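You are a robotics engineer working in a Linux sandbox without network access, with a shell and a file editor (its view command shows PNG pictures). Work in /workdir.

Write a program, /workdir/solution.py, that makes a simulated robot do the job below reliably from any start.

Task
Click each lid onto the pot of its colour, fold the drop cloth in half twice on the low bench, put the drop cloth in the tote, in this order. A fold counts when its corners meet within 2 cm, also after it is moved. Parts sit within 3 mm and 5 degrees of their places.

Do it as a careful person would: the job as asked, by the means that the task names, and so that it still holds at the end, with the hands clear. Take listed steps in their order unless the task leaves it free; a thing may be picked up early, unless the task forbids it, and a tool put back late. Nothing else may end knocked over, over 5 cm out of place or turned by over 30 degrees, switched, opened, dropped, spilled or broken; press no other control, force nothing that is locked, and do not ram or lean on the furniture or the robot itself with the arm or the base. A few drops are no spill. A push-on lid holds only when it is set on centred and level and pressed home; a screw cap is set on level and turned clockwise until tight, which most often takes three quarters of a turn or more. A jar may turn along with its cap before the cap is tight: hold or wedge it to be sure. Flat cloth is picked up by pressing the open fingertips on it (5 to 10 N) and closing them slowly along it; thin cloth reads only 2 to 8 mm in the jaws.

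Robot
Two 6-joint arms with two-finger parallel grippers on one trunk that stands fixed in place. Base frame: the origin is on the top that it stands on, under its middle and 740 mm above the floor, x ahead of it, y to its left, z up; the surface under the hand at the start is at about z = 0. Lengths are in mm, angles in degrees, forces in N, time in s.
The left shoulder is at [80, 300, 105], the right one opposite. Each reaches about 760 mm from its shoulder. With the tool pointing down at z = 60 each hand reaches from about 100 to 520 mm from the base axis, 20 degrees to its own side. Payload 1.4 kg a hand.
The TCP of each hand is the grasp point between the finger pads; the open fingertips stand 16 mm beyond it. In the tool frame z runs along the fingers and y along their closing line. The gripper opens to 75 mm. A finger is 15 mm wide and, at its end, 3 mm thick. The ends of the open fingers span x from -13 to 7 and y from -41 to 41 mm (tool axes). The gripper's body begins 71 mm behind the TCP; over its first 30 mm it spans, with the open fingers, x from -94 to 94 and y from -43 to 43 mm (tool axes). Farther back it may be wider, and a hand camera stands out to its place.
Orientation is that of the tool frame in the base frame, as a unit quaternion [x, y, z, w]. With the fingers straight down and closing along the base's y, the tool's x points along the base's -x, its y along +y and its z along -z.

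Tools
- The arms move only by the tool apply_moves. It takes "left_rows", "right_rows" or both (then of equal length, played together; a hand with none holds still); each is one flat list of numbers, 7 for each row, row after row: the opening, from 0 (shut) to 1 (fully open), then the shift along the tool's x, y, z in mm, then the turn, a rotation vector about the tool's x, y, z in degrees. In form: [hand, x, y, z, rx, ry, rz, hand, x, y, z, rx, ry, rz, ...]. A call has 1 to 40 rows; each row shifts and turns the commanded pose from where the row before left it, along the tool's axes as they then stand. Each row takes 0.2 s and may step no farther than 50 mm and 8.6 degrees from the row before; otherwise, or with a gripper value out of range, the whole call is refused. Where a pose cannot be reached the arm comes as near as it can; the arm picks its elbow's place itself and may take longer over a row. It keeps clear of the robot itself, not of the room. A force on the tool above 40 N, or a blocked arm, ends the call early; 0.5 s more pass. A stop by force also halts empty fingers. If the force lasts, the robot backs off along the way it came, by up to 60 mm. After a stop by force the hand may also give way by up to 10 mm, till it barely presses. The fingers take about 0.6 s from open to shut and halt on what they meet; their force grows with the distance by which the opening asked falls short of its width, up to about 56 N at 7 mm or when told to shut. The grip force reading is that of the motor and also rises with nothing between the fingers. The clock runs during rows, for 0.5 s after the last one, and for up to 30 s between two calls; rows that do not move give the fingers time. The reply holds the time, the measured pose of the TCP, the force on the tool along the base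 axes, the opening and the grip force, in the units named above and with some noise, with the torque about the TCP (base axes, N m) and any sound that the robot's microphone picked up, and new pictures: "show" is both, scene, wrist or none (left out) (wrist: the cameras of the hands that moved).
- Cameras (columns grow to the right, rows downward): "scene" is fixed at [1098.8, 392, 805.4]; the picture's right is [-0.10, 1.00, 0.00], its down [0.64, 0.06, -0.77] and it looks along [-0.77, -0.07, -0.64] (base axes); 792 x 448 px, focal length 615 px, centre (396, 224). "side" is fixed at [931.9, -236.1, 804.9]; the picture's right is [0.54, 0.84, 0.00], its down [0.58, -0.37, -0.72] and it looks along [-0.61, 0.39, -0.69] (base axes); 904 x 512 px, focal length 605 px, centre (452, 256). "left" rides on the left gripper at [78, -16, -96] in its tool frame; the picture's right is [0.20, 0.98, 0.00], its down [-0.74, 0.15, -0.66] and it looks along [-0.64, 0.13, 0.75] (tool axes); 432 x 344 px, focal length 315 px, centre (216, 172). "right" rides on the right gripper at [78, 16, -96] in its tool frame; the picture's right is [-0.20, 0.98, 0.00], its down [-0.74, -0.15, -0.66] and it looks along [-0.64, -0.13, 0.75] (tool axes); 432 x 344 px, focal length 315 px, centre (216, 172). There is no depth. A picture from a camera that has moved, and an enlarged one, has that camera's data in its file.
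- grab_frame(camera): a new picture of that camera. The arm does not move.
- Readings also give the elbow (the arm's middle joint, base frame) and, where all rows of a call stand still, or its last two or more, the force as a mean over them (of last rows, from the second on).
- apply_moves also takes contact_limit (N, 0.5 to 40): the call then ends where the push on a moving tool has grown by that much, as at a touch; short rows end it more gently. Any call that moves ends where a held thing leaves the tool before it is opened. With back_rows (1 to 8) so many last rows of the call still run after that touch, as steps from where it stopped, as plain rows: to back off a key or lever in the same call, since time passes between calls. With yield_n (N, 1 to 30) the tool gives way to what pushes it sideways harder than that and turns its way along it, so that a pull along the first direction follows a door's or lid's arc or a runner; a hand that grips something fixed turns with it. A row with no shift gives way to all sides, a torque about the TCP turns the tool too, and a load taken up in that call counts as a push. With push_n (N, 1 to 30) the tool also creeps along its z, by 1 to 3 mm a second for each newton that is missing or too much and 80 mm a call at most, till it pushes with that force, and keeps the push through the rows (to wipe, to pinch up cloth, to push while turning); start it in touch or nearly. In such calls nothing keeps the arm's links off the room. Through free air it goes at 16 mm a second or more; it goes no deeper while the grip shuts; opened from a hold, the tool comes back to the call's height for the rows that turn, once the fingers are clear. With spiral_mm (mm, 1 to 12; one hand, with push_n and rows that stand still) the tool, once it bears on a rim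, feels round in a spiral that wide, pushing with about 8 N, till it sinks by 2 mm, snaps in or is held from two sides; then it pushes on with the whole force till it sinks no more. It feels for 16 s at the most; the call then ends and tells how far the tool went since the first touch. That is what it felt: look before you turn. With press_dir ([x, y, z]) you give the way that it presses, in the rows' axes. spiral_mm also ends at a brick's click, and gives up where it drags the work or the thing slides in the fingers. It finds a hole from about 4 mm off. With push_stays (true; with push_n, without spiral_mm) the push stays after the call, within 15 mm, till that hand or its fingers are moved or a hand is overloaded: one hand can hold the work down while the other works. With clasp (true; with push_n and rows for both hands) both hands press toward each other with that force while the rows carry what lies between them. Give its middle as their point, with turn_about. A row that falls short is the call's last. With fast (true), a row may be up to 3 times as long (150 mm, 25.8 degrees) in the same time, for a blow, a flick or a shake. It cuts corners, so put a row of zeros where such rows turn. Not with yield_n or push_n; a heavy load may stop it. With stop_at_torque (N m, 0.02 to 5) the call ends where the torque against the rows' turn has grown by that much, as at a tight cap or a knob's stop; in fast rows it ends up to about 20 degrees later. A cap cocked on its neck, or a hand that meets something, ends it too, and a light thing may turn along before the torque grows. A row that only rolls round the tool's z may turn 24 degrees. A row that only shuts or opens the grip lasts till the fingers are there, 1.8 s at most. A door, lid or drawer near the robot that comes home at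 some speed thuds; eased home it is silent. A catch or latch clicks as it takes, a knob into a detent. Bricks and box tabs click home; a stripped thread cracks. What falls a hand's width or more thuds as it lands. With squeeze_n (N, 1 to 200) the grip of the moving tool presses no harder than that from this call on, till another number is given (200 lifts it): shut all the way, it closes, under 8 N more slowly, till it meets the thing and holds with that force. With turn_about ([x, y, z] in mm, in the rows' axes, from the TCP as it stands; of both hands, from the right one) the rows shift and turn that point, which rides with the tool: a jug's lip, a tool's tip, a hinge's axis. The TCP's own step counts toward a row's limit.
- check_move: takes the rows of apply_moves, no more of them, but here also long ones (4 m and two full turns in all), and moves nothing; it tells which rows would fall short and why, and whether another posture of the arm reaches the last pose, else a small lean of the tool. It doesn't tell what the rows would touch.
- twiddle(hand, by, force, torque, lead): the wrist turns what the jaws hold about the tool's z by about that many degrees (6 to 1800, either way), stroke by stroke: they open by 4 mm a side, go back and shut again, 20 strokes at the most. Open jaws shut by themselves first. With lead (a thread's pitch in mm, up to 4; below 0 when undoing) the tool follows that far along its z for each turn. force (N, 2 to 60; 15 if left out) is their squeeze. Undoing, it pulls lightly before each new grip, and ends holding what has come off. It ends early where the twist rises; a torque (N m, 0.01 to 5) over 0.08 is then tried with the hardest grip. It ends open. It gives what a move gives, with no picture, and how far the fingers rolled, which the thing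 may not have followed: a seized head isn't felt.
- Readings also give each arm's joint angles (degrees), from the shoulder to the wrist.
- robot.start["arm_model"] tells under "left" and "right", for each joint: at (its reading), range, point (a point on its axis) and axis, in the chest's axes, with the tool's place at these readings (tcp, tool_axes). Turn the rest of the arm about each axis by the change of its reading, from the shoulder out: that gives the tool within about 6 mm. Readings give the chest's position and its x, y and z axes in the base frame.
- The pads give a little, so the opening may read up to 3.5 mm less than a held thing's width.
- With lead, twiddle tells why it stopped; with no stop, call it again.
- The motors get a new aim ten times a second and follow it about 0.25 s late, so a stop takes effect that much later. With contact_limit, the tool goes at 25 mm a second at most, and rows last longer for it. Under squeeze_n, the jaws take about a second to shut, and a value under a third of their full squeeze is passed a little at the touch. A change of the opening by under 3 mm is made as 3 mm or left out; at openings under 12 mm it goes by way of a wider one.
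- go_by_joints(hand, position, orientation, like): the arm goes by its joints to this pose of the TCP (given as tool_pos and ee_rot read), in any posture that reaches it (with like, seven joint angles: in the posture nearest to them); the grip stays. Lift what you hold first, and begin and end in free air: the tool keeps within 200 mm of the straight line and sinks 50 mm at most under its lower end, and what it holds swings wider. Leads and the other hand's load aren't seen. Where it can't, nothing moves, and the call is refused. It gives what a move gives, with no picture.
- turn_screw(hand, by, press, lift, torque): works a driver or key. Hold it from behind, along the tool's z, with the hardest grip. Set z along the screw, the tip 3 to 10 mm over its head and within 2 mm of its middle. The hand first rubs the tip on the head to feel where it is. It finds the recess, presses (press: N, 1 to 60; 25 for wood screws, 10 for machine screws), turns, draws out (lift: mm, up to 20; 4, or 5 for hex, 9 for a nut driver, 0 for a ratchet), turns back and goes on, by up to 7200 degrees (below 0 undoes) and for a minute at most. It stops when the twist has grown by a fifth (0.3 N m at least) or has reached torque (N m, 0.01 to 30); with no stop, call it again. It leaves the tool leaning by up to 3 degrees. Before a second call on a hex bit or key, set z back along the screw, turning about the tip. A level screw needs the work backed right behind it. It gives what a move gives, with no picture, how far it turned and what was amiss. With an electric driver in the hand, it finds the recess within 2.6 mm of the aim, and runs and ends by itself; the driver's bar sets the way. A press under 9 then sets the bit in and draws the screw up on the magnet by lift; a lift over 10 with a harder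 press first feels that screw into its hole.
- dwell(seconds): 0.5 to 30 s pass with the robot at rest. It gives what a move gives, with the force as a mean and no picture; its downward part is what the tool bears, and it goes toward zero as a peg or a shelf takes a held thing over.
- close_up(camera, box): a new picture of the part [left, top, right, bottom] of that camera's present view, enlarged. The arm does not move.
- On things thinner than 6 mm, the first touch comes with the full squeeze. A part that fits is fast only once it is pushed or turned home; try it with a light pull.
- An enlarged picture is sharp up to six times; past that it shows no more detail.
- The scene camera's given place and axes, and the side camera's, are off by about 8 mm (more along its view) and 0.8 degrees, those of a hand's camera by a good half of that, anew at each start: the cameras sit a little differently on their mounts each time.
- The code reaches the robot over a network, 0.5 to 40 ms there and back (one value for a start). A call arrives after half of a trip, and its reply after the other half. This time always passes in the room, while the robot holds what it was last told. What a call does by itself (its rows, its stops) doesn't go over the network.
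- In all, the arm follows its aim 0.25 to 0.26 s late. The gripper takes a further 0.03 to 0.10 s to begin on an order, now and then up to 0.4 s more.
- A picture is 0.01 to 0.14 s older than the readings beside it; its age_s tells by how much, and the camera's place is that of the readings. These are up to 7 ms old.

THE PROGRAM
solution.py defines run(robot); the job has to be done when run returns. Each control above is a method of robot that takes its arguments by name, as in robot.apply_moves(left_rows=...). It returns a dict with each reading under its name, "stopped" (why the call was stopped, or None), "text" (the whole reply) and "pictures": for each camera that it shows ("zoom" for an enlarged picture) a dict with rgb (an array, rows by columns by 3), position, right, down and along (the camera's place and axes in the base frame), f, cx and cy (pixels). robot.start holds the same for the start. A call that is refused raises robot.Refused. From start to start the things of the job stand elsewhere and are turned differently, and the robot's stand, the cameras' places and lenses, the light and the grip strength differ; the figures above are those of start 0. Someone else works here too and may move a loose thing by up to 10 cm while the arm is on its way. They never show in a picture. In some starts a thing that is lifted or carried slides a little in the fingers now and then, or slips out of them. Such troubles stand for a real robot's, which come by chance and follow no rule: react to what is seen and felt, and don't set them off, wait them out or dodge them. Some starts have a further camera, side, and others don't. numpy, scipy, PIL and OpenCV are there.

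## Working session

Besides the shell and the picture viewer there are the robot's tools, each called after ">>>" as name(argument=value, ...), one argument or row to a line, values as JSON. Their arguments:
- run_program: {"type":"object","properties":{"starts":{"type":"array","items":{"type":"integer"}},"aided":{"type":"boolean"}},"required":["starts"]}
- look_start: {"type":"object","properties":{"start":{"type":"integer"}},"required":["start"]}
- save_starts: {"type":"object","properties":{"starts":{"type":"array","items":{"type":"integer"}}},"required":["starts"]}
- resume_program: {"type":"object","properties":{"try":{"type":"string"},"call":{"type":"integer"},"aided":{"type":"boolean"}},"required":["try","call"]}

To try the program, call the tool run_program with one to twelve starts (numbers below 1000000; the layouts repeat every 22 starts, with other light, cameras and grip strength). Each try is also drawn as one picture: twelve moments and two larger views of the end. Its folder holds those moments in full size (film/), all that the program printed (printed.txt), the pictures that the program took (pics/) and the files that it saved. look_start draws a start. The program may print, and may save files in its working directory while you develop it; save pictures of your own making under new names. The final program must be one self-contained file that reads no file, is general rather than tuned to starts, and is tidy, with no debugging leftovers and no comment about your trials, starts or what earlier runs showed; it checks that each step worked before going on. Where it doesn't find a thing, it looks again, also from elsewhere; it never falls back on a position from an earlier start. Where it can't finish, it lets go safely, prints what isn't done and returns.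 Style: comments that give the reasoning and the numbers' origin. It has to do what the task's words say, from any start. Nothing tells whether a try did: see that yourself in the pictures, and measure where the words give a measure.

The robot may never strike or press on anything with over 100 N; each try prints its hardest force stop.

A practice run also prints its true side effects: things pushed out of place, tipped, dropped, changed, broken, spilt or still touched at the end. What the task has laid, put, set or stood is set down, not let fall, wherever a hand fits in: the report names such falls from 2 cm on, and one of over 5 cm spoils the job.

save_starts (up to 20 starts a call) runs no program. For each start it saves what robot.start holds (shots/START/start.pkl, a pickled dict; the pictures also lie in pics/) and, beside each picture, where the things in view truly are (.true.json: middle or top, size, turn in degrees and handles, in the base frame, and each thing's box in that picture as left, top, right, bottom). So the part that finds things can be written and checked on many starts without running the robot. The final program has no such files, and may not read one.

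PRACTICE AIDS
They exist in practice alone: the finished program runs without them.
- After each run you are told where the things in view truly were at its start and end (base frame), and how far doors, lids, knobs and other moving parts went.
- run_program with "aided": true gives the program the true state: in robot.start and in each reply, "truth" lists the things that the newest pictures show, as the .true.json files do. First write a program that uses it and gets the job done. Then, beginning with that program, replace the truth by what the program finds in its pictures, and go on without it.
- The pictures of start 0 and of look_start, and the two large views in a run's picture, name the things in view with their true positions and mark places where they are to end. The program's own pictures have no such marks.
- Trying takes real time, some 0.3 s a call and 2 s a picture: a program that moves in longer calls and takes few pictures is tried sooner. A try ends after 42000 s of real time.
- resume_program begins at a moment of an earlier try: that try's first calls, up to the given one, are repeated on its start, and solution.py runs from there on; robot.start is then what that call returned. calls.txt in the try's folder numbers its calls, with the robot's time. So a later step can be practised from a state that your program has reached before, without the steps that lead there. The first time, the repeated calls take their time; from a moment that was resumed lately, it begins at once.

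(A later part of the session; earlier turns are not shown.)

View /workdir/view/a.png

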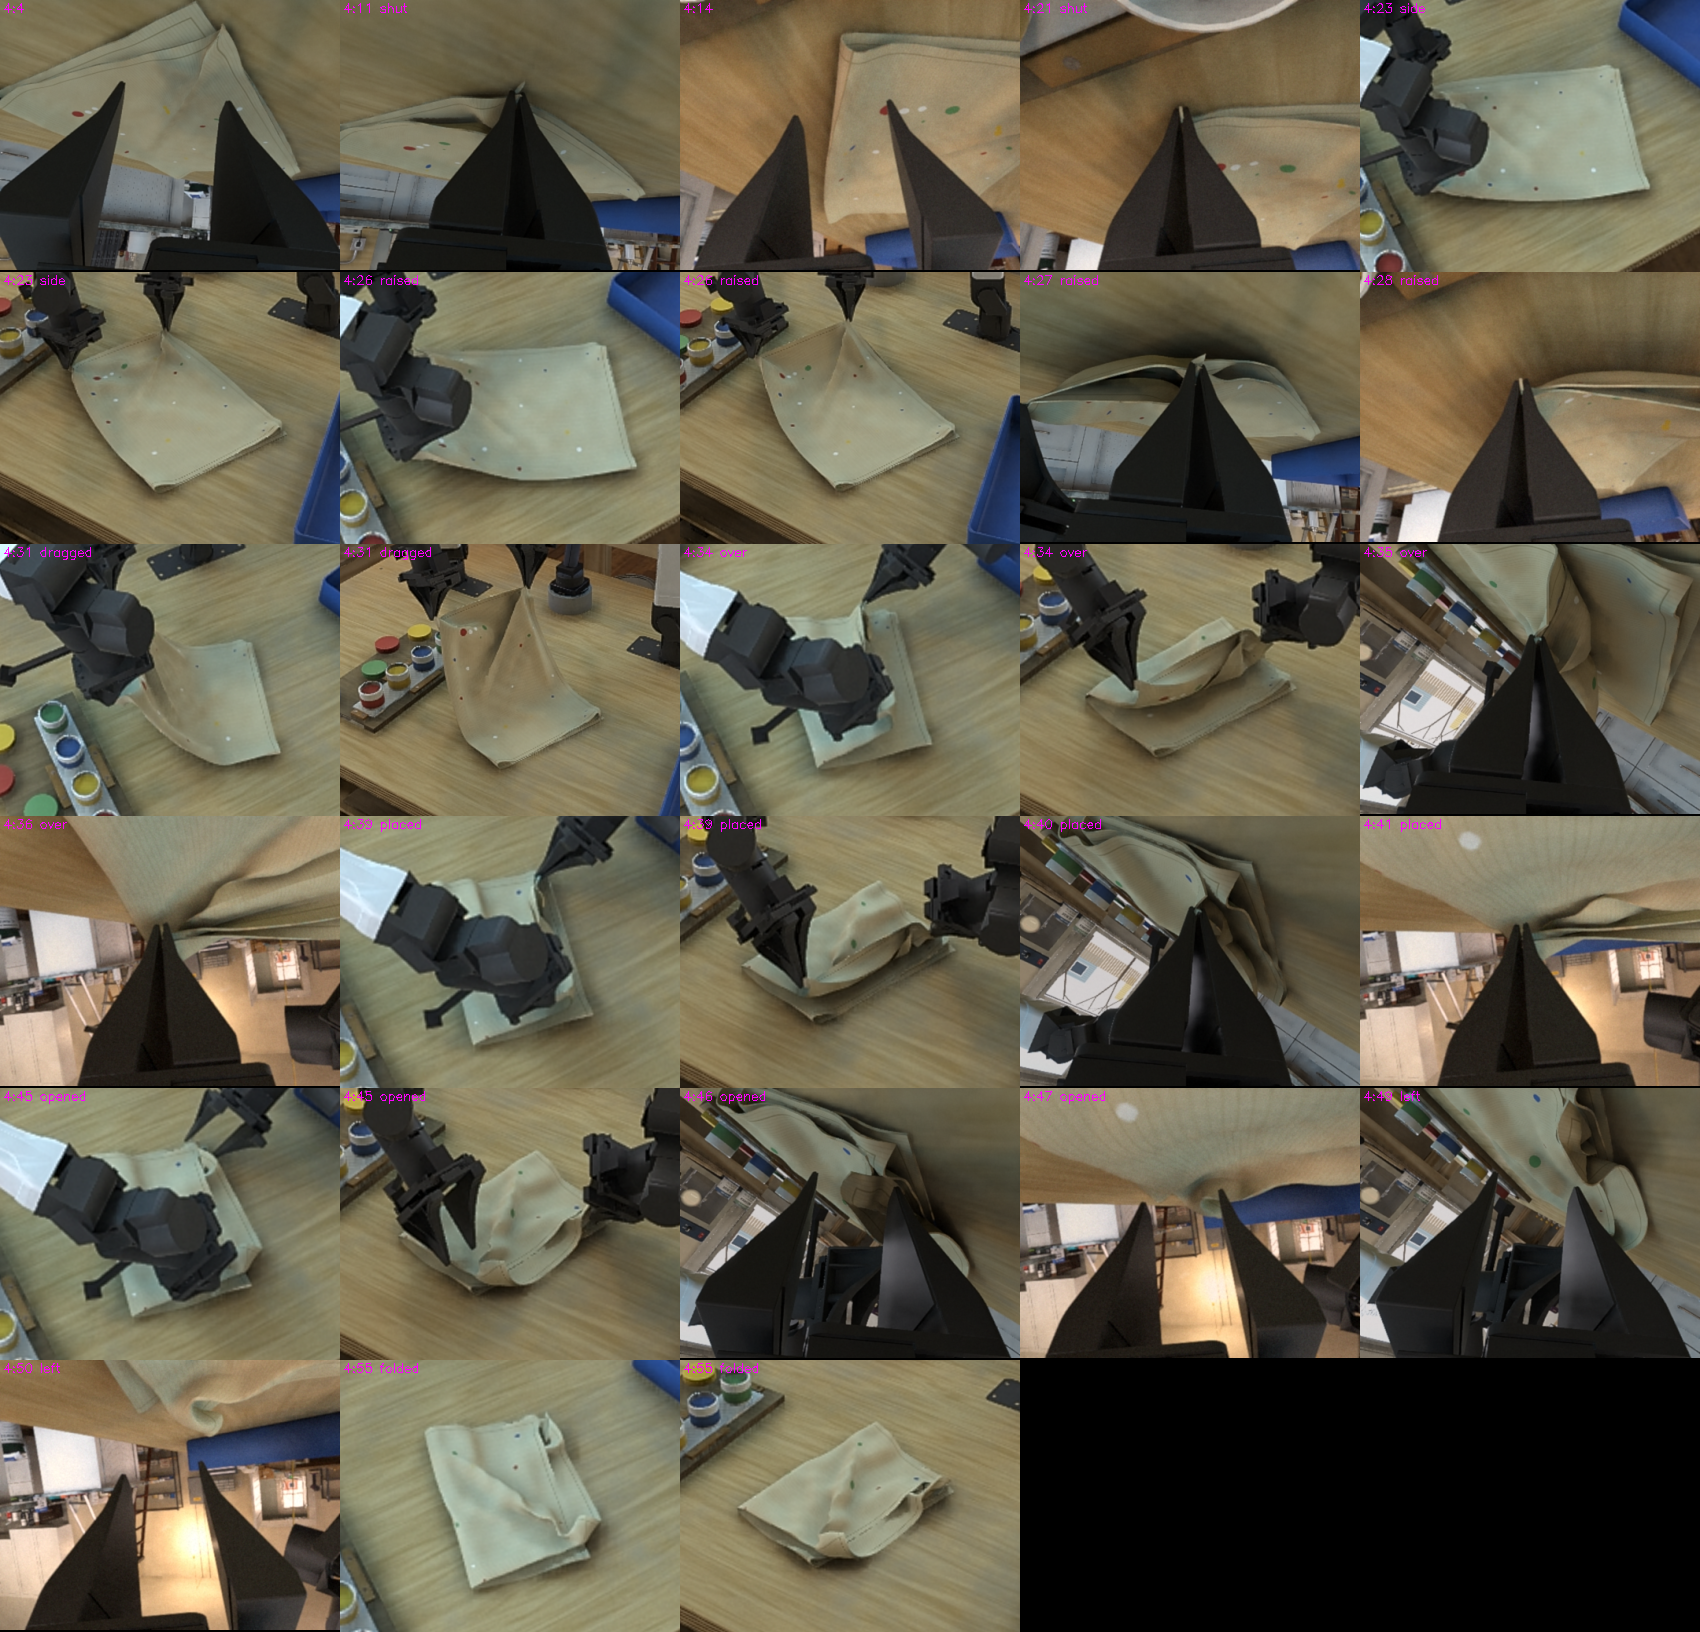

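```bash
cd /workdir/dev; cat ../runs/050_start4/notes.txt | cut -c1-200 | grep -v carry | head -50; python3 ks.py 050 '(side|raised|hang|half).* F' 6 290
```

```text
4: stack 0.79 Corner([219.9  76.7] in 24 angle 90 straight 0.00 hems [11.2  0.7]) expected [226.8  77.3   1. ]
4: pinch left Corner([219.9  76.7] in 24 angle 90 straight 0.00 hems [11.2  0.7]) yaw 21.21 lean 30.00
7: pressed [-1.8  3.2  1.1] [-1.8, 1.2, 10.4] level 0.99
9: shut [ 0.8 -1.5  1. ] 2.40 58.70
13: stack 0.94 Corner([421.7 -16.9] in 110 angle 90 straight 0.00 hems [5.5 1.1]) expected [442.8 -17.9   1. ]
13: pinch right Corner([421.7 -16.9] in 110 angle 90 straight 0.00 hems [5.5 1.1]) yaw -248.79 lean 15.00
17: pressed [-0.2  0.9  1. ] [-1.6, -2.3, 6.8] level 0.28
19: shut [-0.5  0.9  2.2] 3.40 59.00
22: ## side 222 t=920 [[370, 393, 1], [231, 78, 3], [228, 76, 9], [374, 384, 3]] sides [344   7 340  10] [('l', 1, 11, 2.4, 'r'), ('r', 1, 199, 3.4, 'r')]
22: frame [290.  145.9   0. ] -40.00 cost 11.98
25: ## raised t=923 [[366, 382, 1], [230, 81, 66], [227, 79, 70], [370, 373, 3]] sides [336   5 333  10] [('l', 1, 11, 2.4, 'r'), ('r', 1, 199, 3.4, 'r')]
28: ## hang t=928 [[350, 293, 1], [337, 362, 340], [335, 362, 344], [376, 364, 61]] sides [346   4 285  96] [('l', 1, 17, 2.4, 'r'), ('r', 2, 175, 3.1, 'r')]
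29: look back right 11.12 0.85 150 30 -15
31: look back left 33.93 0.00 70 20 25
33: ## half t=936 [[364, 288, 1], [564, 199, 146], [561, 196, 153], [523, 295, 16]] sides [262   8 173 159] [('l', 1, 17, 2.4, 'r'), ('r', 2, 190, 3.1, 'r')]
33: fit 17.00 1 [286.6 194.5   0. ] [0. 0. 0.] -42.00
33: laid [-33.9 -26.1] [35.1 34.9] sags [30. 30.]
37: ## hang t=944 [[285, 272, 15], [315, 335, 359], [314, 335, 362], [353, 338, 81]] sides [351   3 283 115] [('l', 1, 18, 2.4, 'r'), ('r', 2, 175, 3.1, 'r')]
38: look back right 12.16 0.81 150 20 -25
40: look back left 31.42 0.26 90 0 15
10
```

View /workdir/view/a.png

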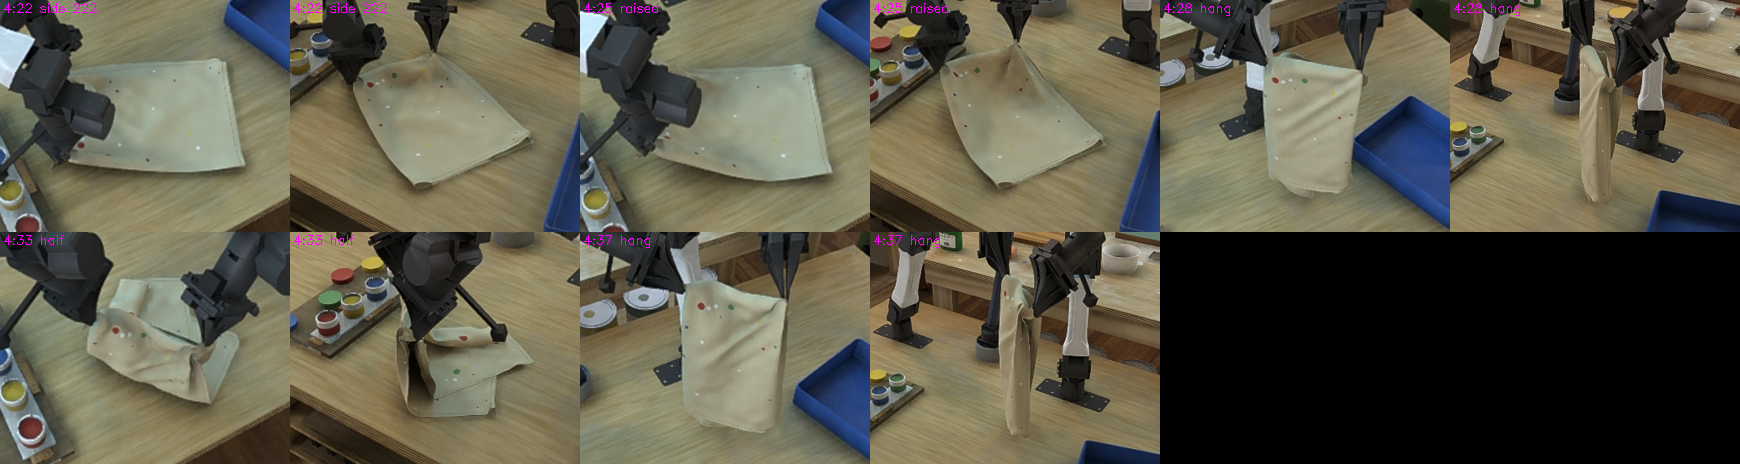

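```bash
cd /workdir/dev; cat ../exp/lab_pinch.py; cat ../runs/051_start4/notes.txt | cut -c1-200 | grep -v carry | head -50; python3 ks.py 051 '.* H' 6 290
```

```text
def V(*a): return np.array(a,float)
def truth_corners(m): return np.array([t for t in m.robot.truth if t['name']=='drop cloth'][0]['own_corners'])
def see(m,text):
    if not m.robot.truth: return note('##',text,'t=%.0f'%m.reply['clock'])
    t=[]
    for s in m.fixed_shots():
        keep(m,s,text);t=[t for t in m.robot.truth if t['name']=='drop cloth'] or t
    if not t: note('##',text,'not in view');return
    c=np.array(t[0]['own_corners'])
    note('##',text,'t=%.0f'%m.reply['clock'],c.astype(int).tolist(),'sides',norm(c-np.roll(c,-1,0)).astype(int),[(a.name[0],int(norm(c-a.tip).argmin()),int(norm(c-a.tip).min()),a.opening,'F' if a.hold.fit else 'N' if a.hold.neat else 'r') for a in m.arms if a.hold])
def main(robot):
    m=load(robot,'044_start4',Folder,'short');m.take(robot.start)
    for a in m.arms: a.low[2]=-57*DEG
    far,near=m.far,m.near
    frame=m.plan_fold(SHORT, m.span_of(SHORT), LONG, m.strain_at_side)
    lower=m.double_over(frame,SHORT,LONG)
    frame=m.frame_of({a:c.place for a,c in lower.items()})
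    m.carry_edge(frame,346,305,[(90,50),(130,13)],speed=80,rest=2)
    see(m,'held')
    m.let_go(m.arms,45)
    for a in m.arms: keep(m,m.hand_shot(a),'rel')
    see(m,'released')
    m.carry({a:[at_height(a.tip,110)] for a in m.arms})
    m.among(m.drapes(50),lambda:m.park(frame(0)[None],[far]))
    m.lower=lower;save(m,'lab')
    arm=near
    for inset,ahead,drop in [(18,0,4),(18,12,4),(26,0,4),(26,14,4),(18,0,14),(26,0,14),(18,12,14),(26,14,14)]:
      for k,c0 in ((1,lower[far]),(0,lower[near])):
        try:
            c=Corner(truth_corners(m)[k],c0.inward)
            tool,chart=m.approach(arm,c,inset,spread=30)
            cs=[x for x in chart.corners(c.place,30,c.inward,32*DEG) if x.flat]
            true=truth_corners(m)[k]
            if cs: c=cs[0];off=c.place-at_height(true,1)
            else: off=np.zeros(3)
            R=turn(2,c.inward);place=c.place+inset*along(c.inward);out=[]
            def rec(tag,ref=None):
                keep(m,m.hand_shot(arm),'%d/%d/%d/%d %s'%(k,inset,ahead,drop,tag));out.append((truth_corners(m)[k]+off-(arm.tip if ref is None else ref))@R)
            m.squeeze_on(arm,place,tool,ahead=ahead*along(c.inward));moved=(arm.tip-place)@R;o=arm.opening
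            rec('shut')
            m.carry({arm:[place+20*along(c.inward)+60*UP]});rec('up')
            back=c0.place+inset*along(c0.inward)+drop*UP
            m.carry({arm:[back+12*UP,back+2*UP]},speed=60,rest=1);m.settle(arm,back,2,3)
            tip=arm.tip;m.let_go([arm],45);rec('rel',at_height(tip,0))
            note('LAB c%d inset %d ahead %d drop %d flat %d o %.1f moved'%(k,inset,ahead,drop,bool(cs),o),moved,'shut/up/rel',*out)
        except Trouble as t: note('TROUBLE',t)
4: stack 0.73 Corner([221.5  74.3] in 25 angle 90 straight 0.00 hems [9.2 9.9]) expected [226.8  77.3   1. ]
7: pressed [-1.   1.9  2.1] [-2.0, 0.8, 11.5] level 0.62
9: shut [3.5 7.1 3. ] 0.00 45.90
2
```

View /workdir/view/a.png

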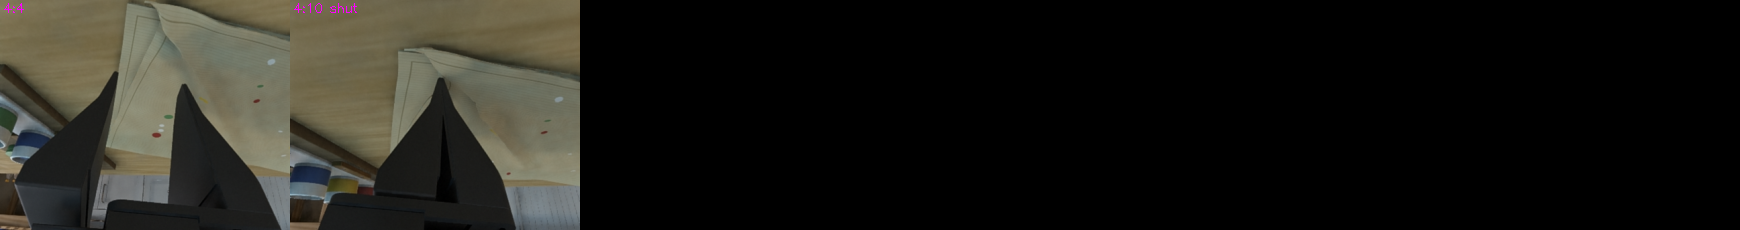

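```bash
cd /workdir/dev; cat ../runs/049_start4/notes.txt | cut -c1-220 | grep -v carry | head -50; python3 ks.py 049 '.' 6 290
```

```text
0:    ! 839.70 None ['taken']
0: frame [230.  105.9   0. ] -30.00 cost 19.44
3: ## hang t=844 [[331, 453, 22], [186, 141, 19], [158, 147, 452], [305, 414, 464]] sides [344 433 305 444] [('l', 3, 11, 2.0, 'F'), ('r', 2, 21, 2.0, 'F')]
4: look back right 14.38 0.74 150 20 -25
6: look back left 33.75 0.00 60 0 35
8: ## half t=852 [[374, 399, 1], [227, 79, 1], [462, -14, 231], [602, 251, 213]] sides [352 341 300 344] [('l', 3, 8, 2.0, 'F'), ('r', 2, 24, 2.0, 'F')]
8: fit 18.97 1 [220.3 106.1   0. ] [0. 0. 0.] -26.00
8: laid [ -8.5 -31.5] [-4.6 -5.4] sags [30. 30.]
11: lower right [220.3 106.1   0. ] [Corner([227.7  77.1] in 24 angle 91 straight 1.00 hems [9.7 9.4])]
12: lower left [365.  402.7   0. ] []
14: lower right [220.3 106.1   0. ] [Corner([226.8  77.3] in 23 angle 89 straight 1.00 hems [9.8 8.9])]
15: lower left [365.  402.7   0. ] [Corner([369.3 400.6] in -68 angle 90 straight 1.00 hems [ 7.5 11.7])]
19: placed right [1.9 3.9 1.9] yaw off -8.62
23: placed left [-2.3 -1.  -0.2] yaw off -5.23
26: ## placed t=878 [[370, 401, 2], [224, 82, 2], [235, 102, 31], [374, 391, 19]] sides [350  36 320  20] [('l', 3, 7, 2.0, 'F'), ('r', 2, 19, 2.0, 'F')]
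30: ## folded t=880 [[370, 401, 1], [223, 77, 2], [217, 89, 12], [376, 392, 3]] sides [355  16 342  11] []
31: top 3.07 1.41 -6.00
31: gap right 26.38 top at [229.4 103.5   1. ] lower [226.8  77.3   1. ]
32: top 10.55 10.55 0.00
32: gap left 17.00 top at [361.3 415.6   1. ] lower [369.3 400.6   1. ]
37: corners right [442.8 -17.9   0. ] [Corner([434.2 -17.1] in 110 angle 94 straight 1.00 hems [-0.4 -3.9])]
40: close [Corner([429.  -17.3] in 110 angle 91 straight 1.00 hems [ 4.1 -1.4])]
40: pinch right Corner([429.  -17.3] in 110 angle 91 straight 1.00 hems [ 4.1 -1.4]) yaw 79.66 lean 10.00
43: pressed [-1.  -3.   1.3] [-1.6, -2.0, 9.1] level 0.57
45: shut [-7.6 -2.6  3.1] 3.10 48.00
48: corners left [226.8  77.3   0. ] [Corner([236.   61.8] in 33 angle 107 straight 0.43 hems [ 3.4 -1.6])]
51: corners left [273.4  95.4   0. ] [Corner([234.5  61.4] in 33 angle 106 straight 0.36 hems [ 3.8 -0.8]), Corner([228.   80.9] in 8 angle 107 straight 0.21 hems [-0.5  3.4])]
21
```

View /workdir/view/a.png

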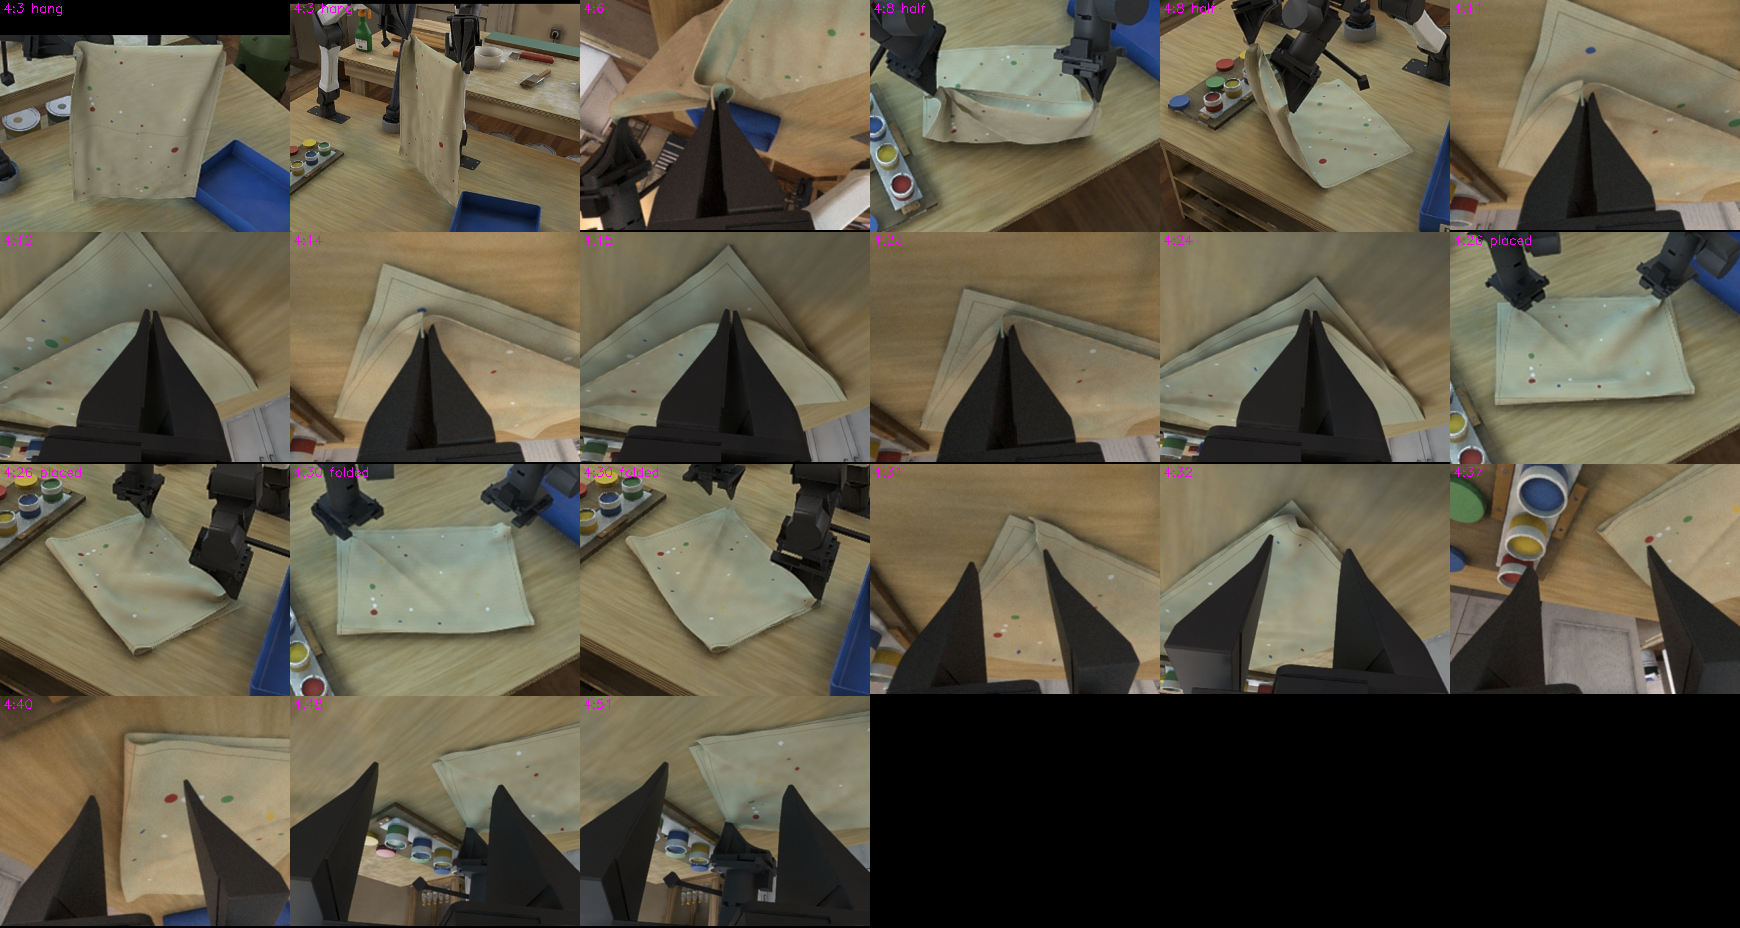

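```bash
cd /workdir/dev; cat pl.py; cat > pl7.py <<'EOF'
from pl import *
import lib
from lib import *
m=state('049_start4',lib.Folder,'once')
far,near=m.far,m.near
frame=m.frame_of({a:c.place for a,c in m.lower.items()})
def best(arm,pick,inward,rel,e,fence,verbose=True):
    off,back,lean=grid(np.arange(-30,31,10),np.arange(2),np.arange(-40,41,10))
    T=tool_axes(inward+(off+180*back)*DEG,lean*DEG)
    q=np.array([arm.for_tip(pick+up*UP,T) for up in (0,45)])
    sp=arm.hand_bulk(50)
    bul=lambda T,sp:((unit(fence)@T)@(sp[:,:3]-TIP).T+sp[:,3]).max(-1)
    ok=(arm.room_in_joints(q).min(0)>5*DEG)&(m.clearance(arm,q[0],50,touch=30)>5)
    T,q1,P=T[ok],q[0][ok],np.c_[off,back,lean][ok]
    y,l,s=grid(np.arange(-180,180,10),np.arange(-60,61,10),np.arange(-60,61,10))
    R=tool_axes(y*DEG,l*DEG,s*DEG);q=arm.for_tip(rel,R)
    ok=arm.room_in_joints(q)>5*DEG
    ok[ok]=m.clearance(arm,q[ok],30,touch=30)>12
    R,q2,Q=R[ok],q[ok],np.c_[y,l,s][ok]
    F=from_rotvec(e*160*DEG)
    tr=np.einsum('rij,pij->pr',R,F@T)
    ang=np.arccos(np.clip((tr-1)/2,-1,1))/DEG
    for b in (0,1):
        a=np.where(P[:,1:2]==b,ang+np.abs(P[:,:1])/5,999)
        if not a.size or a.min()>900: print('  none',b);continue
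        p,r=np.unravel_index(a.argmin(),a.shape)
        print('  ',arm.name,'res %.0f'%ang[p,r],'pick',P[p],q1[p]/DEG,'bulge %.0f'%bul(T[p],sp),'rel',Q[r],q2[r]/DEG,'bulge %.0f'%bul(R[r],sp))
for shift,dy in ((V0,0) for V0 in ([0,0,0],[60,0,0],[60,-30,0])):
    f=Frames(frame.origin+shift,frame.yaw,frame.side);side=m.side_of(f);c=along(side.yaw);e=np.cross(UP,c);x=side(0,190)-side(0)
    print(shift)
    for arm,ac,fe in ((near,HALF_LONG-13,-x),(far,13,x)):
        best(arm,side(13,ac,1),m.inward(arm,side),side(200,ac,22),e,fe)
EOF
python3 pl7.py
```

```text
# planners on saved states
import sys,pickle,glob,time,numpy as np
import lib
np.set_printoptions(precision=0,suppress=True,linewidth=170)
def state(pat,kind,name='state'):
    class U(pickle.Unpickler):
        def persistent_load(s,n): return None if n=='robot' else getattr(lib,n)
    d=U(open(glob.glob('/workdir/runs/%s/%s.pkl'%(pat,name))[0],'rb')).load()
    m=kind.__new__(kind);m.__dict__.update(d);m.__dict__.setdefault('lid_side',np.array([0,-1.,0]));m.things=m.bodies
    return m
if __name__=='__main__':
  for st in (1,5,11,15,16,18,31):
    m=state('035_start%d'%st,lib.Spreader);print(st,m.board_pose[0],m.middle,m.near.name);t=time.time()
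    for f in (lambda:m.plan_tail(m.near,m.far,530),lambda:m.plan_tail(m.far,m.near,560),m.plan_flaps):
        try: f()
        except lib.Trouble as e: print(e)
    print(time.time()-t)
[0, 0, 0]
   left res 84 pick [ 0  0 40] [-69.   6.  37. -43.  40.  90.] bulge 48 rel [ 80 -40 -10] [ 24.  15.  38. -37. -38.  54.] bulge 26
   left res 82 pick [  0   1 -30] [-80.  13.  38. -45.  29. -78.] bulge 21 rel [-100   50   20] [  17.   -5.   49.  -41.  -53. -109.] bulge 24
   right res 94 pick [ 30   0 -30] [ 56.  50. -22. -25. -30.  85.] bulge 153 rel [-70  40  50] [ 58.  61. -41. -55. -53. -90.] bulge 152
   right res 108 pick [30  1 40] [ 50.  46. -23. -24. -40. -88.] bulge 140 rel [110 -10 -50] [ 60.  67. -50. -56. -35.  68.] bulge 171
[60, 0, 0]
   left res 84 pick [ 0  0 40] [-58.   9.  34. -52.  39.  76.] bulge 48 rel [ 80 -40 -10] [ 20.  24.  24. -36. -40.  60.] bulge 26
   left res 82 pick [  0   1 -30] [-68.  14.  36. -51.  30. -91.] bulge 21 rel [-100   50   20] [  13.    6.   37.  -46.  -53. -103.] bulge 24
   right res 94 pick [ 30   0 -30] [ 50.  59. -39. -20. -30.  91.] bulge 153 rel [-80  30  60] [ 53.  65. -43. -69. -51. -92.] bulge 154
  none 1
[60, -30, 0]
   left res 84 pick [ 0  0 40] [-61.  14.  27. -48.  40.  79.] bulge 48 rel [ 80 -40 -10] [ 14.  22.  28. -42. -40.  66.] bulge 26
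   left res 81 pick [  0   1 -30] [-70.  20.  29. -48.  30. -89.] bulge 21 rel [-110   50   20] [   8.   11.   32.  -39.  -53. -110.] bulge 25
   right res 91 pick [ 30   0 -30] [ 48.  52. -25. -28. -30.  94.] bulge 153 rel [-90  30  60] [  53.   68.  -50.  -54.  -57. -105.] bulge 166
   right res 109 pick [30  1 40] [ 42.  49. -29. -28. -39. -78.] bulge 140 rel [100   0 -60] [ 54.  67. -42. -75. -37.  64.] bulge 180
```

```bash
cd /workdir/dev; python3 - <<'EOF'
s=open('pl7.py').read()
s=s.replace("""    tr=np.einsum('rij,pij->pr',R,F@T)
    ang=np.arccos(np.clip((tr-1)/2,-1,1))/DEG
""","""    H=Rotation.from_matrix((R[None]@T.swapaxes(1,2)[:,None]).reshape(-1,3,3)).as_quat();H*=np.sign(H[:,3:]+1e-9)
    ang=2*np.arccos(np.clip(H@Rotation.from_rotvec(e*160*DEG).as_quat(),-1,1)).reshape(len(T),len(R))/DEG
    ang[np.abs(q1[:,None,5]-q2[None,:,5])>150*DEG]=999
""")
open('pl7.py','w').write(s)
EOF
python3 pl7.py
```

```text
[0, 0, 0]
   left res 84 pick [ 0  0 40] [-69.   6.  37. -43.  40.  90.] bulge 48 rel [ 80 -40 -10] [ 24.  15.  38. -37. -38.  54.] bulge 26
   left res 82 pick [  0   1 -30] [-80.  13.  38. -45.  29. -78.] bulge 21 rel [-100   50   20] [  17.   -5.   49.  -41.  -53. -109.] bulge 24
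   right res 114 pick [ 30   0 -30] [ 56.  50. -22. -25. -30.  85.] bulge 153 rel [-40  30  60] [  47.   44.    1. -109.  -12.  -62.] bulge 140
   right res 109 pick [30  1 40] [ 50.  46. -23. -24. -40. -88.] bulge 140 rel [100   0 -60] [ 61.  65. -40. -73. -42.  58.] bulge 180
[60, 0, 0]
   left res 84 pick [ 0  0 40] [-58.   9.  34. -52.  39.  76.] bulge 48 rel [ 80 -40 -10] [ 20.  24.  24. -36. -40.  60.] bulge 26
   left res 82 pick [  0   1 -30] [-68.  14.  36. -51.  30. -91.] bulge 21 rel [-100   50   20] [  13.    6.   37.  -46.  -53. -103.] bulge 24
   right res 159 pick [-20   0  40] [ 27.  44. -19. -45.  35.  57.] bulge 56 rel [140 -20 -40] [ 51.  67. -50. -58. -16. 102.] bulge 148
  none 1
[60, -30, 0]
   left res 84 pick [ 0  0 40] [-61.  14.  27. -48.  40.  79.] bulge 48 rel [ 80 -40 -10] [ 14.  22.  28. -42. -40.  66.] bulge 26
   left res 81 pick [  0   1 -30] [-70.  20.  29. -48.  30. -89.] bulge 21 rel [-110   50   20] [   8.   11.   32.  -39.  -53. -110.] bulge 25
   right res 154 pick [-30   0  30] [ 28.  42. -18. -43.  24.  49.] bulge 65 rel [130 -20 -40] [ 51.  65. -48. -56. -23.  94.] bulge 160
   right res 109 pick [30  1 40] [ 42.  49. -29. -28. -39. -78.] bulge 140 rel [100   0 -60] [ 54.  67. -42. -75. -37.  64.] bulge 180
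```

```bash
cd /workdir; cat > exp/lab_flip.py <<'EOF'
def inspect(m,places):
    m.among(m.drapes(50),lambda:m.park(np.array(places),[m.far]))
    m.set_jaws({m.near:JAW})
    for p in places:
        s=m.look_at(m.near,p,heading(p-m.near.base),m.drapes(50),220)
        if s: keep(m,s,'look')
def scoop(m,arm,corner,inset,tool):
    place=corner.place+inset*along(corner.inward)
    m.set_jaws({arm:2*inset+20},2)
    m.among(m.drapes(25),lambda:m.travel(arm,arm.for_tip(place+42*UP,tool)))
    keep(m,m.hand_shot(arm),'above')
    m.pinch(arm,corner,tool,inset);keep(m,m.hand_shot(arm),'shut')
def main(robot):
    m=load(robot,'049_start4',Folder,'once');m.take(robot.start)
    lower=m.lower;far,near=m.far,m.near
    frame=m.frame_of({arm:c.place for arm,c in lower.items()})
    L=norm(lower[far].place-lower[near].place)
    m.among(m.drapes(50),lambda:m.park(frame(0)[None],[far]))
    side=m.side_of(frame);x=side(0,190)-side(0)
    pair=Corner(V(222,78,1),m.inward(near,side))
    scoop(m,near,pair,INSET,tool_axes(pair.inward,38*DEG))
    bend=m.take_stack(far,Corner(side(0),m.inward(far,side)),INSET-2,fence=x)
    c=along(side.yaw);start={a:at_height(a.tip,0) for a in m.arms}
    def go(stops,short=0,**k): m.carry({a:[start[a]+(s-short*(a is far))*c+z*UP for s,z in stops] for a in (far,near)},**k)
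    go([(0,50),(-30,175)],speed=100,wishes={near:tool_axes(50*DEG,10*DEG)});see(m,'dragged')
    t=truth_corners(m);target=t[t[:,2].argsort()[0]]
    end=(target-start[near])@c;fold=end-L/2;note('end',end)
    wishes={near:tool_axes(YAW*DEG,-40*DEG,-10*DEG),far:tool_axes(81*DEG,50*DEG)}
    go([(fold+10,L/2-35),(end-75,62)],short=SHORT_FAR,speed=100,wishes=wishes);see(m,'over')
    go([(end-SHORT_BY,HIGH)],short=SHORT_FAR,speed=60,rest=1);see(m,'placed')
    for a in m.arms: keep(m,m.hand_shot(a),'placed');note('tip',a.name,a.tip,side.measure(a.tip))
    m.set_jaws({a:45 for a in m.arms},2);m.wait(near,2);see(m,'opened')
    for a in m.arms: keep(m,m.hand_shot(a),'opened');a.hold=None
    m.carry({a:[a.tip+35*c+12*UP,at_height(a.tip+40*c,120)] for a in m.arms},speed=70)
    inspect(m,[side(end,220),side(end,10)])
    m.among(m.drapes(50),lambda:m.park(np.array([side(end,0),side(end,220),side(fold,0),side(fold,220)])))
    see(m,'folded');note([side.measure(p) for p in truth_corners(m)])
    m.side=side;save(m,'twice')
EOF
(echo "INSET=18;SHORT_BY=22;SHORT_FAR=25;HIGH=30;YAW=95"; cat exp/lab_flip.py) | sh mk.sh
```

```text
(no output)
```

>>> resume_program(
  try="049_start4",
  call=547,
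  aided=true,
)

```text
start 4: the program ran to its end; ended at 953 s after 48 calls; force stops 0; side effects: none; picture: runs/058_start4/film.png
truly, at the start (base frame, mm): pot lid middle [443.0, -173.0, 19.0], turned 68.0 degrees; pot lid middle [553.0, -191.0, 19.0], turned 103.0 degrees; pot lid middle [295.0, -189.0, 19.0], turned 90.0 degrees; pot lid middle [365.0, -215.0, 19.0], turned -74.0 degrees; drop cloth middle [460.0, 177.0, 26.0], its own corners [[374.0, 268.0, 1.0], [449.0, 180.0, 1.0], [391.0, 42.0, 1.0], [525.0, 179.0, 1.0]], 17% lying open; low bench top [250.0, 230.0, 0.0], turned 90.0 degrees; tote top [398.0, 597.0, 4.0], turned 105.0 degrees; paint pot board middle [415.0, -135.0, 9.0], turned 90.0 degrees; paint pot strip middle [415.0, -99.0, 33.0], turned 90.0 degrees; tote middle [398.0, 597.0, 30.0], turned 105.0 degrees
truly, at the end (base frame, mm): pot lid middle [443.0, -173.0, 19.0], turned 68.0 degrees; pot lid middle [553.0, -191.0, 19.0], turned 103.0 degrees; pot lid middle [295.0, -189.0, 19.0], turned 90.0 degrees; pot lid middle [365.0, -215.0, 19.0], turned -74.0 degrees; drop cloth middle [391.0, 177.0, 7.0], its own corners [[319.0, 292.0, 1.0], [312.0, 209.0, 10.0], [306.0, 245.0, 41.0], [323.0, 283.0, 2.0]], 23% lying open; low bench top [250.0, 230.0, 0.0], turned 90.0 degrees; tote top [398.0, 597.0, 4.0], turned 105.0 degrees; paint pot board middle [415.0, -135.0, 9.0], turned 90.0 degrees; paint pot strip middle [415.0, -99.0, 33.0], turned 90.0 degrees; tote middle [398.0, 597.0, 30.0], turned 105.0 degrees
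saved twice after own call 48
```

```bash
cd /workdir/dev; cat ../runs/058_start4/notes.txt | cut -c1-220 | grep -v carry; python3 ks.py 058 '.' 5 340
```

```text
4: pinch left Corner([222.  78.] in 21 angle 90 straight 0.00 hems [0. 0.]) yaw 21.21 lean 38.00
7: pressed [-2.1  1.8  1.6] [-2.1, 1.3, 9.5] level 1.18
9: shut [ 0.5 -3.1  1.6] 2.40 59.00
13: stack 0.96 Corner([427.3 -18.7] in 111 angle 90 straight 0.00 hems [ 2.4 -0.1]) expected [442.8 -17.9   1. ]
13: pinch right Corner([427.3 -18.7] in 111 angle 90 straight 0.00 hems [ 2.4 -0.1]) yaw 81.21 lean 15.00
18: pressed [0.5 3.  2.3] [-1.9, -2.0, 6.9] level -0.46
20: shut [-3.   3.5  3.4] 2.70 54.50
24: ## dragged t=924 [[316, 286, 1], [215, 51, 178], [216, 51, 188], [320, 277, 3]] sides [311  10 310  10] [('l', 1, 14, 2.4, 'r'), ('r', 2, 202, 2.7, 'r')]
24: end 217.67
27: ## over t=929 [[316, 286, 1], [298, 207, 76], [299, 216, 82], [320, 277, 3]] sides [110  10 101  10] [('l', 1, 15, 2.0, 'r'), ('r', 1, 189, 2.7, 'r')]
30: ## placed t=932 [[317, 288, 1], [321, 254, 47], [321, 263, 53], [322, 280, 2]] sides [57 10 53  9] [('l', 1, 15, 2.0, 'r'), ('r', 1, 193, 2.7, 'r')]
31: tip left [320.2 259.5  32.8] [204.4 224. ]
32: tip right [486.4 155.5  30.4] [176.3  30. ]
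36: ## opened t=935 [[319, 292, 1], [312, 209, 9], [302, 243, 41], [323, 283, 2]] sides [83 47 59  9] [('l', 2, 26, 45.2, 'r'), ('r', 1, 185, 44.5, 'r')]
48: ## folded t=953 [[319, 292, 1], [312, 209, 10], [306, 245, 41], [323, 283, 2]] sides [83 47 57  9] []
48: [array([233.7, 238.2]), array([154.9, 211.2]), array([185.4, 231.2]), array([227., 231.])]
20
```

View /workdir/view/a.png

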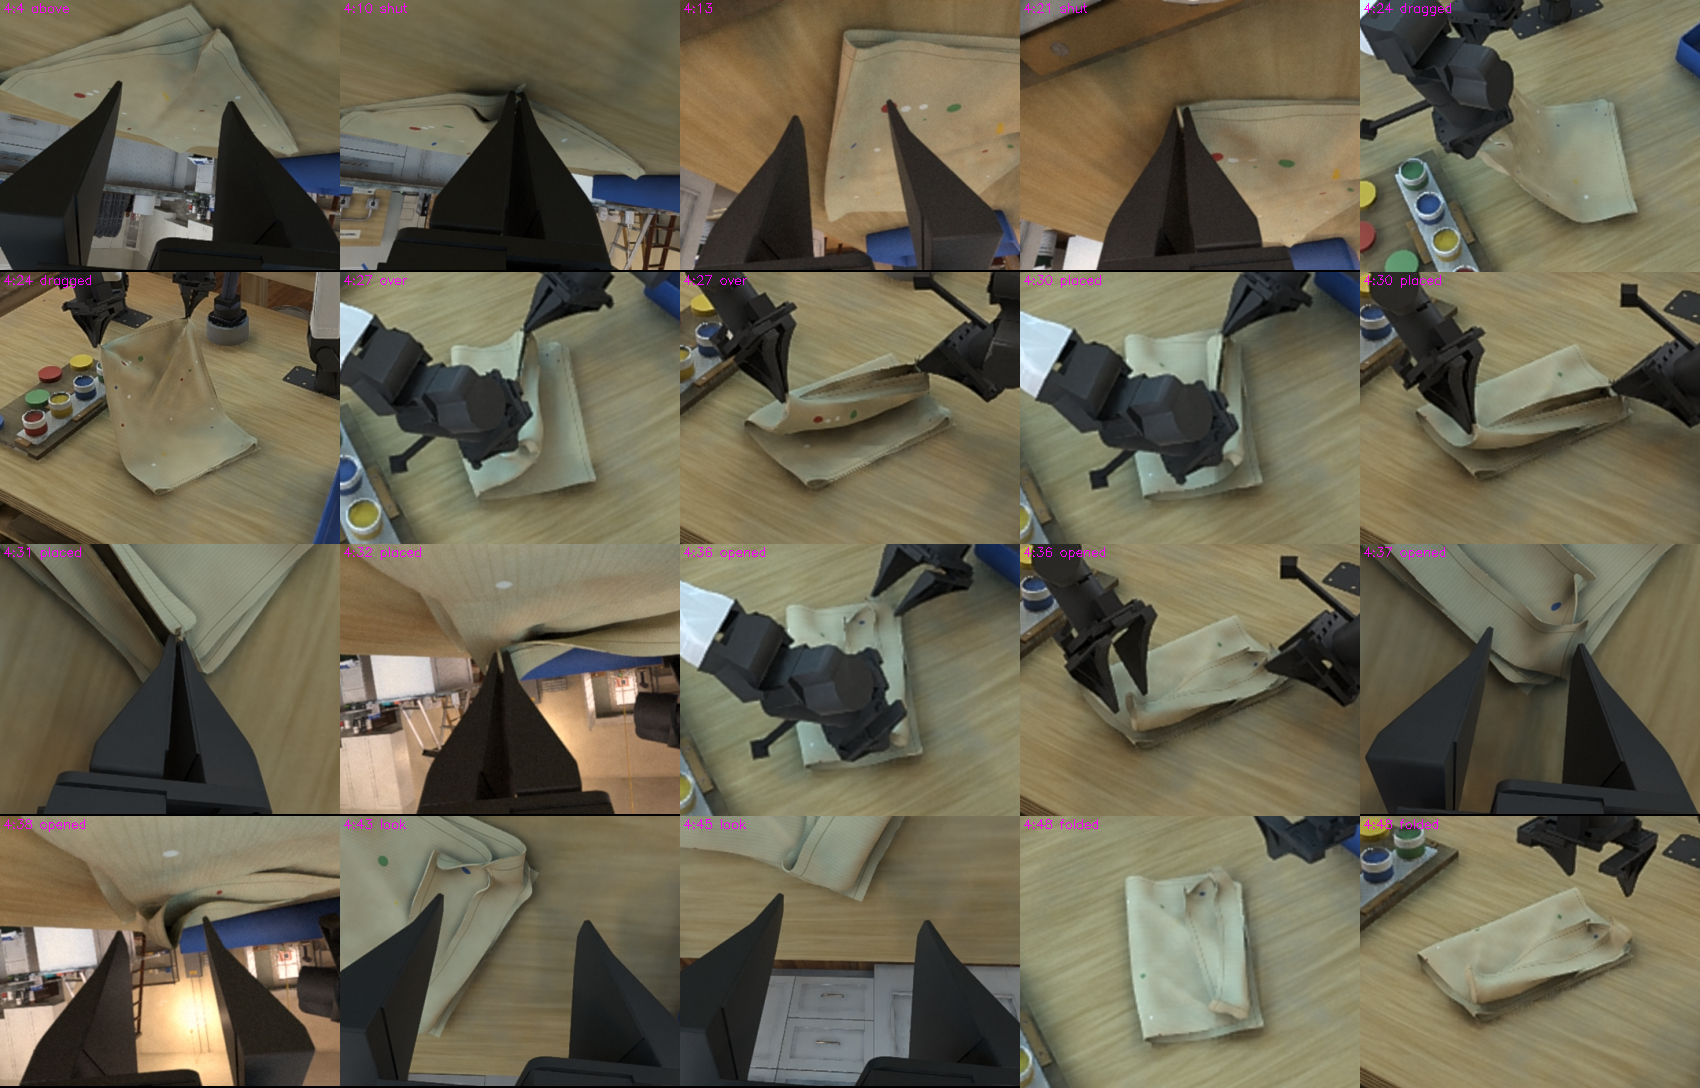

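```bash
cd /workdir/dev; cat ../exp/lab_sweep.py; cat ../runs/054_start4/notes.txt | cut -c1-220 | grep -v carry; python3 ks.py 054 '.' 5 340
```

```text
def snap(m,p,yaw,tag):
    m.set_jaws({m.near:JAW})
    s=m.look_at(m.near,p,yaw,m.drapes(45),220)
    if s: keep(m,s,tag)
    return s
def sweep(m,corner,z,back=75,past=15,opening=0):
    a=m.near;w=along(corner.inward)
    p0,p1=corner.place+back*w,corner.place-past*w
    best=min((m.strain_at_bench(a,corner.place+30*w,corner.inward+k*np.pi/2,spread=15,opening=10) for k in KS),key=lambda r:r[0][0])
    tool=best[1][0];note('sweep',corner,yaw_of(tool)/DEG,best[0])
    m.set_jaws({a:opening},2)
    m.among(m.drapes(35),lambda:m.travel(a,a.for_tip(at_height(p0,50),tool)))
    a.wish=tool
    m.carry({a:[at_height(p0,z+1)]},speed=50,rest=1);m.settle(a,at_height(p0,z),1.5,3)
    keep(m,m.hand_shot(a),'before')
    m.carry({a:[at_height((p0+p1)/2,z)]},speed=50);note('mid',a.tip,m.reply['left_force']);keep(m,m.hand_shot(a),'mid')
    m.carry({a:[at_height(p1,z)]},speed=50);note('end',a.tip,m.reply['left_force'])
    m.carry({a:[at_height(p1-10*w,70)]})
def main(robot):
    m=load(robot,'052_start4',Folder,'twice');m.take(robot.start);side=m.side
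    for p,inward in ((side(212,10),side.yaw+135*DEG),(side(215,243),side.yaw-135*DEG)):
        s=snap(m,p,heading(p-m.near.base),'look')
        c=m.chart(s,p,90,.75).stack(Corner(p,inward),30) or Corner(p,inward)
        sweep(m,c,Z)
        snap(m,p,heading(p-m.near.base),'after')
    m.among(m.drapes(50),lambda:m.park(np.array([side(215,0),side(215,220),side(50,0),side(50,220)])))
    see(m,'swept');note([side.measure(p) for p in truth_corners(m)])
0:    ! 953.00 None ['taken']
3: stack 0.64 Corner([547.6 203.4] in 194 angle 90 straight 0.00 hems [-1.4 -2.2]) expected [519.1 180.1   1. ]
3: sweep Corner([547.6 203.4] in 194 angle 90 straight 0.00 hems [-1.4 -2.2]) -76.19 [0.2]
11: mid [516.8 198.2  10.4] [-5.6, 0.4, 0.3]
13: end [563.7 204.9  10.8] [-3.5, -0.3, 0.0]
20: stack 0.81 Corner([302.6 290.3] in -59 angle 90 straight 0.00 hems [-0.4  5. ]) expected [307.1 276.8   1. ]
20: sweep Corner([302.6 290.3] in -59 angle 90 straight 0.00 hems [-0.4  5. ]) 31.21 [0.2]
26: mid [316.4 262.4   7.9] [2.2, -0.4, 0.1]
28: end [293.1 303.3   8.6] [1.0, -0.2, -0.1]
35: ## swept t=1004 [[307, 280, 1], [306, 275, 15], [322, 302, 1], [312, 271, 2]] sides [14 34 32 10] []
35: [array([217.8, 244.4]), array([212.9, 243.3]), array([244. , 239.5]), array([211.6, 236.2])]
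12
```

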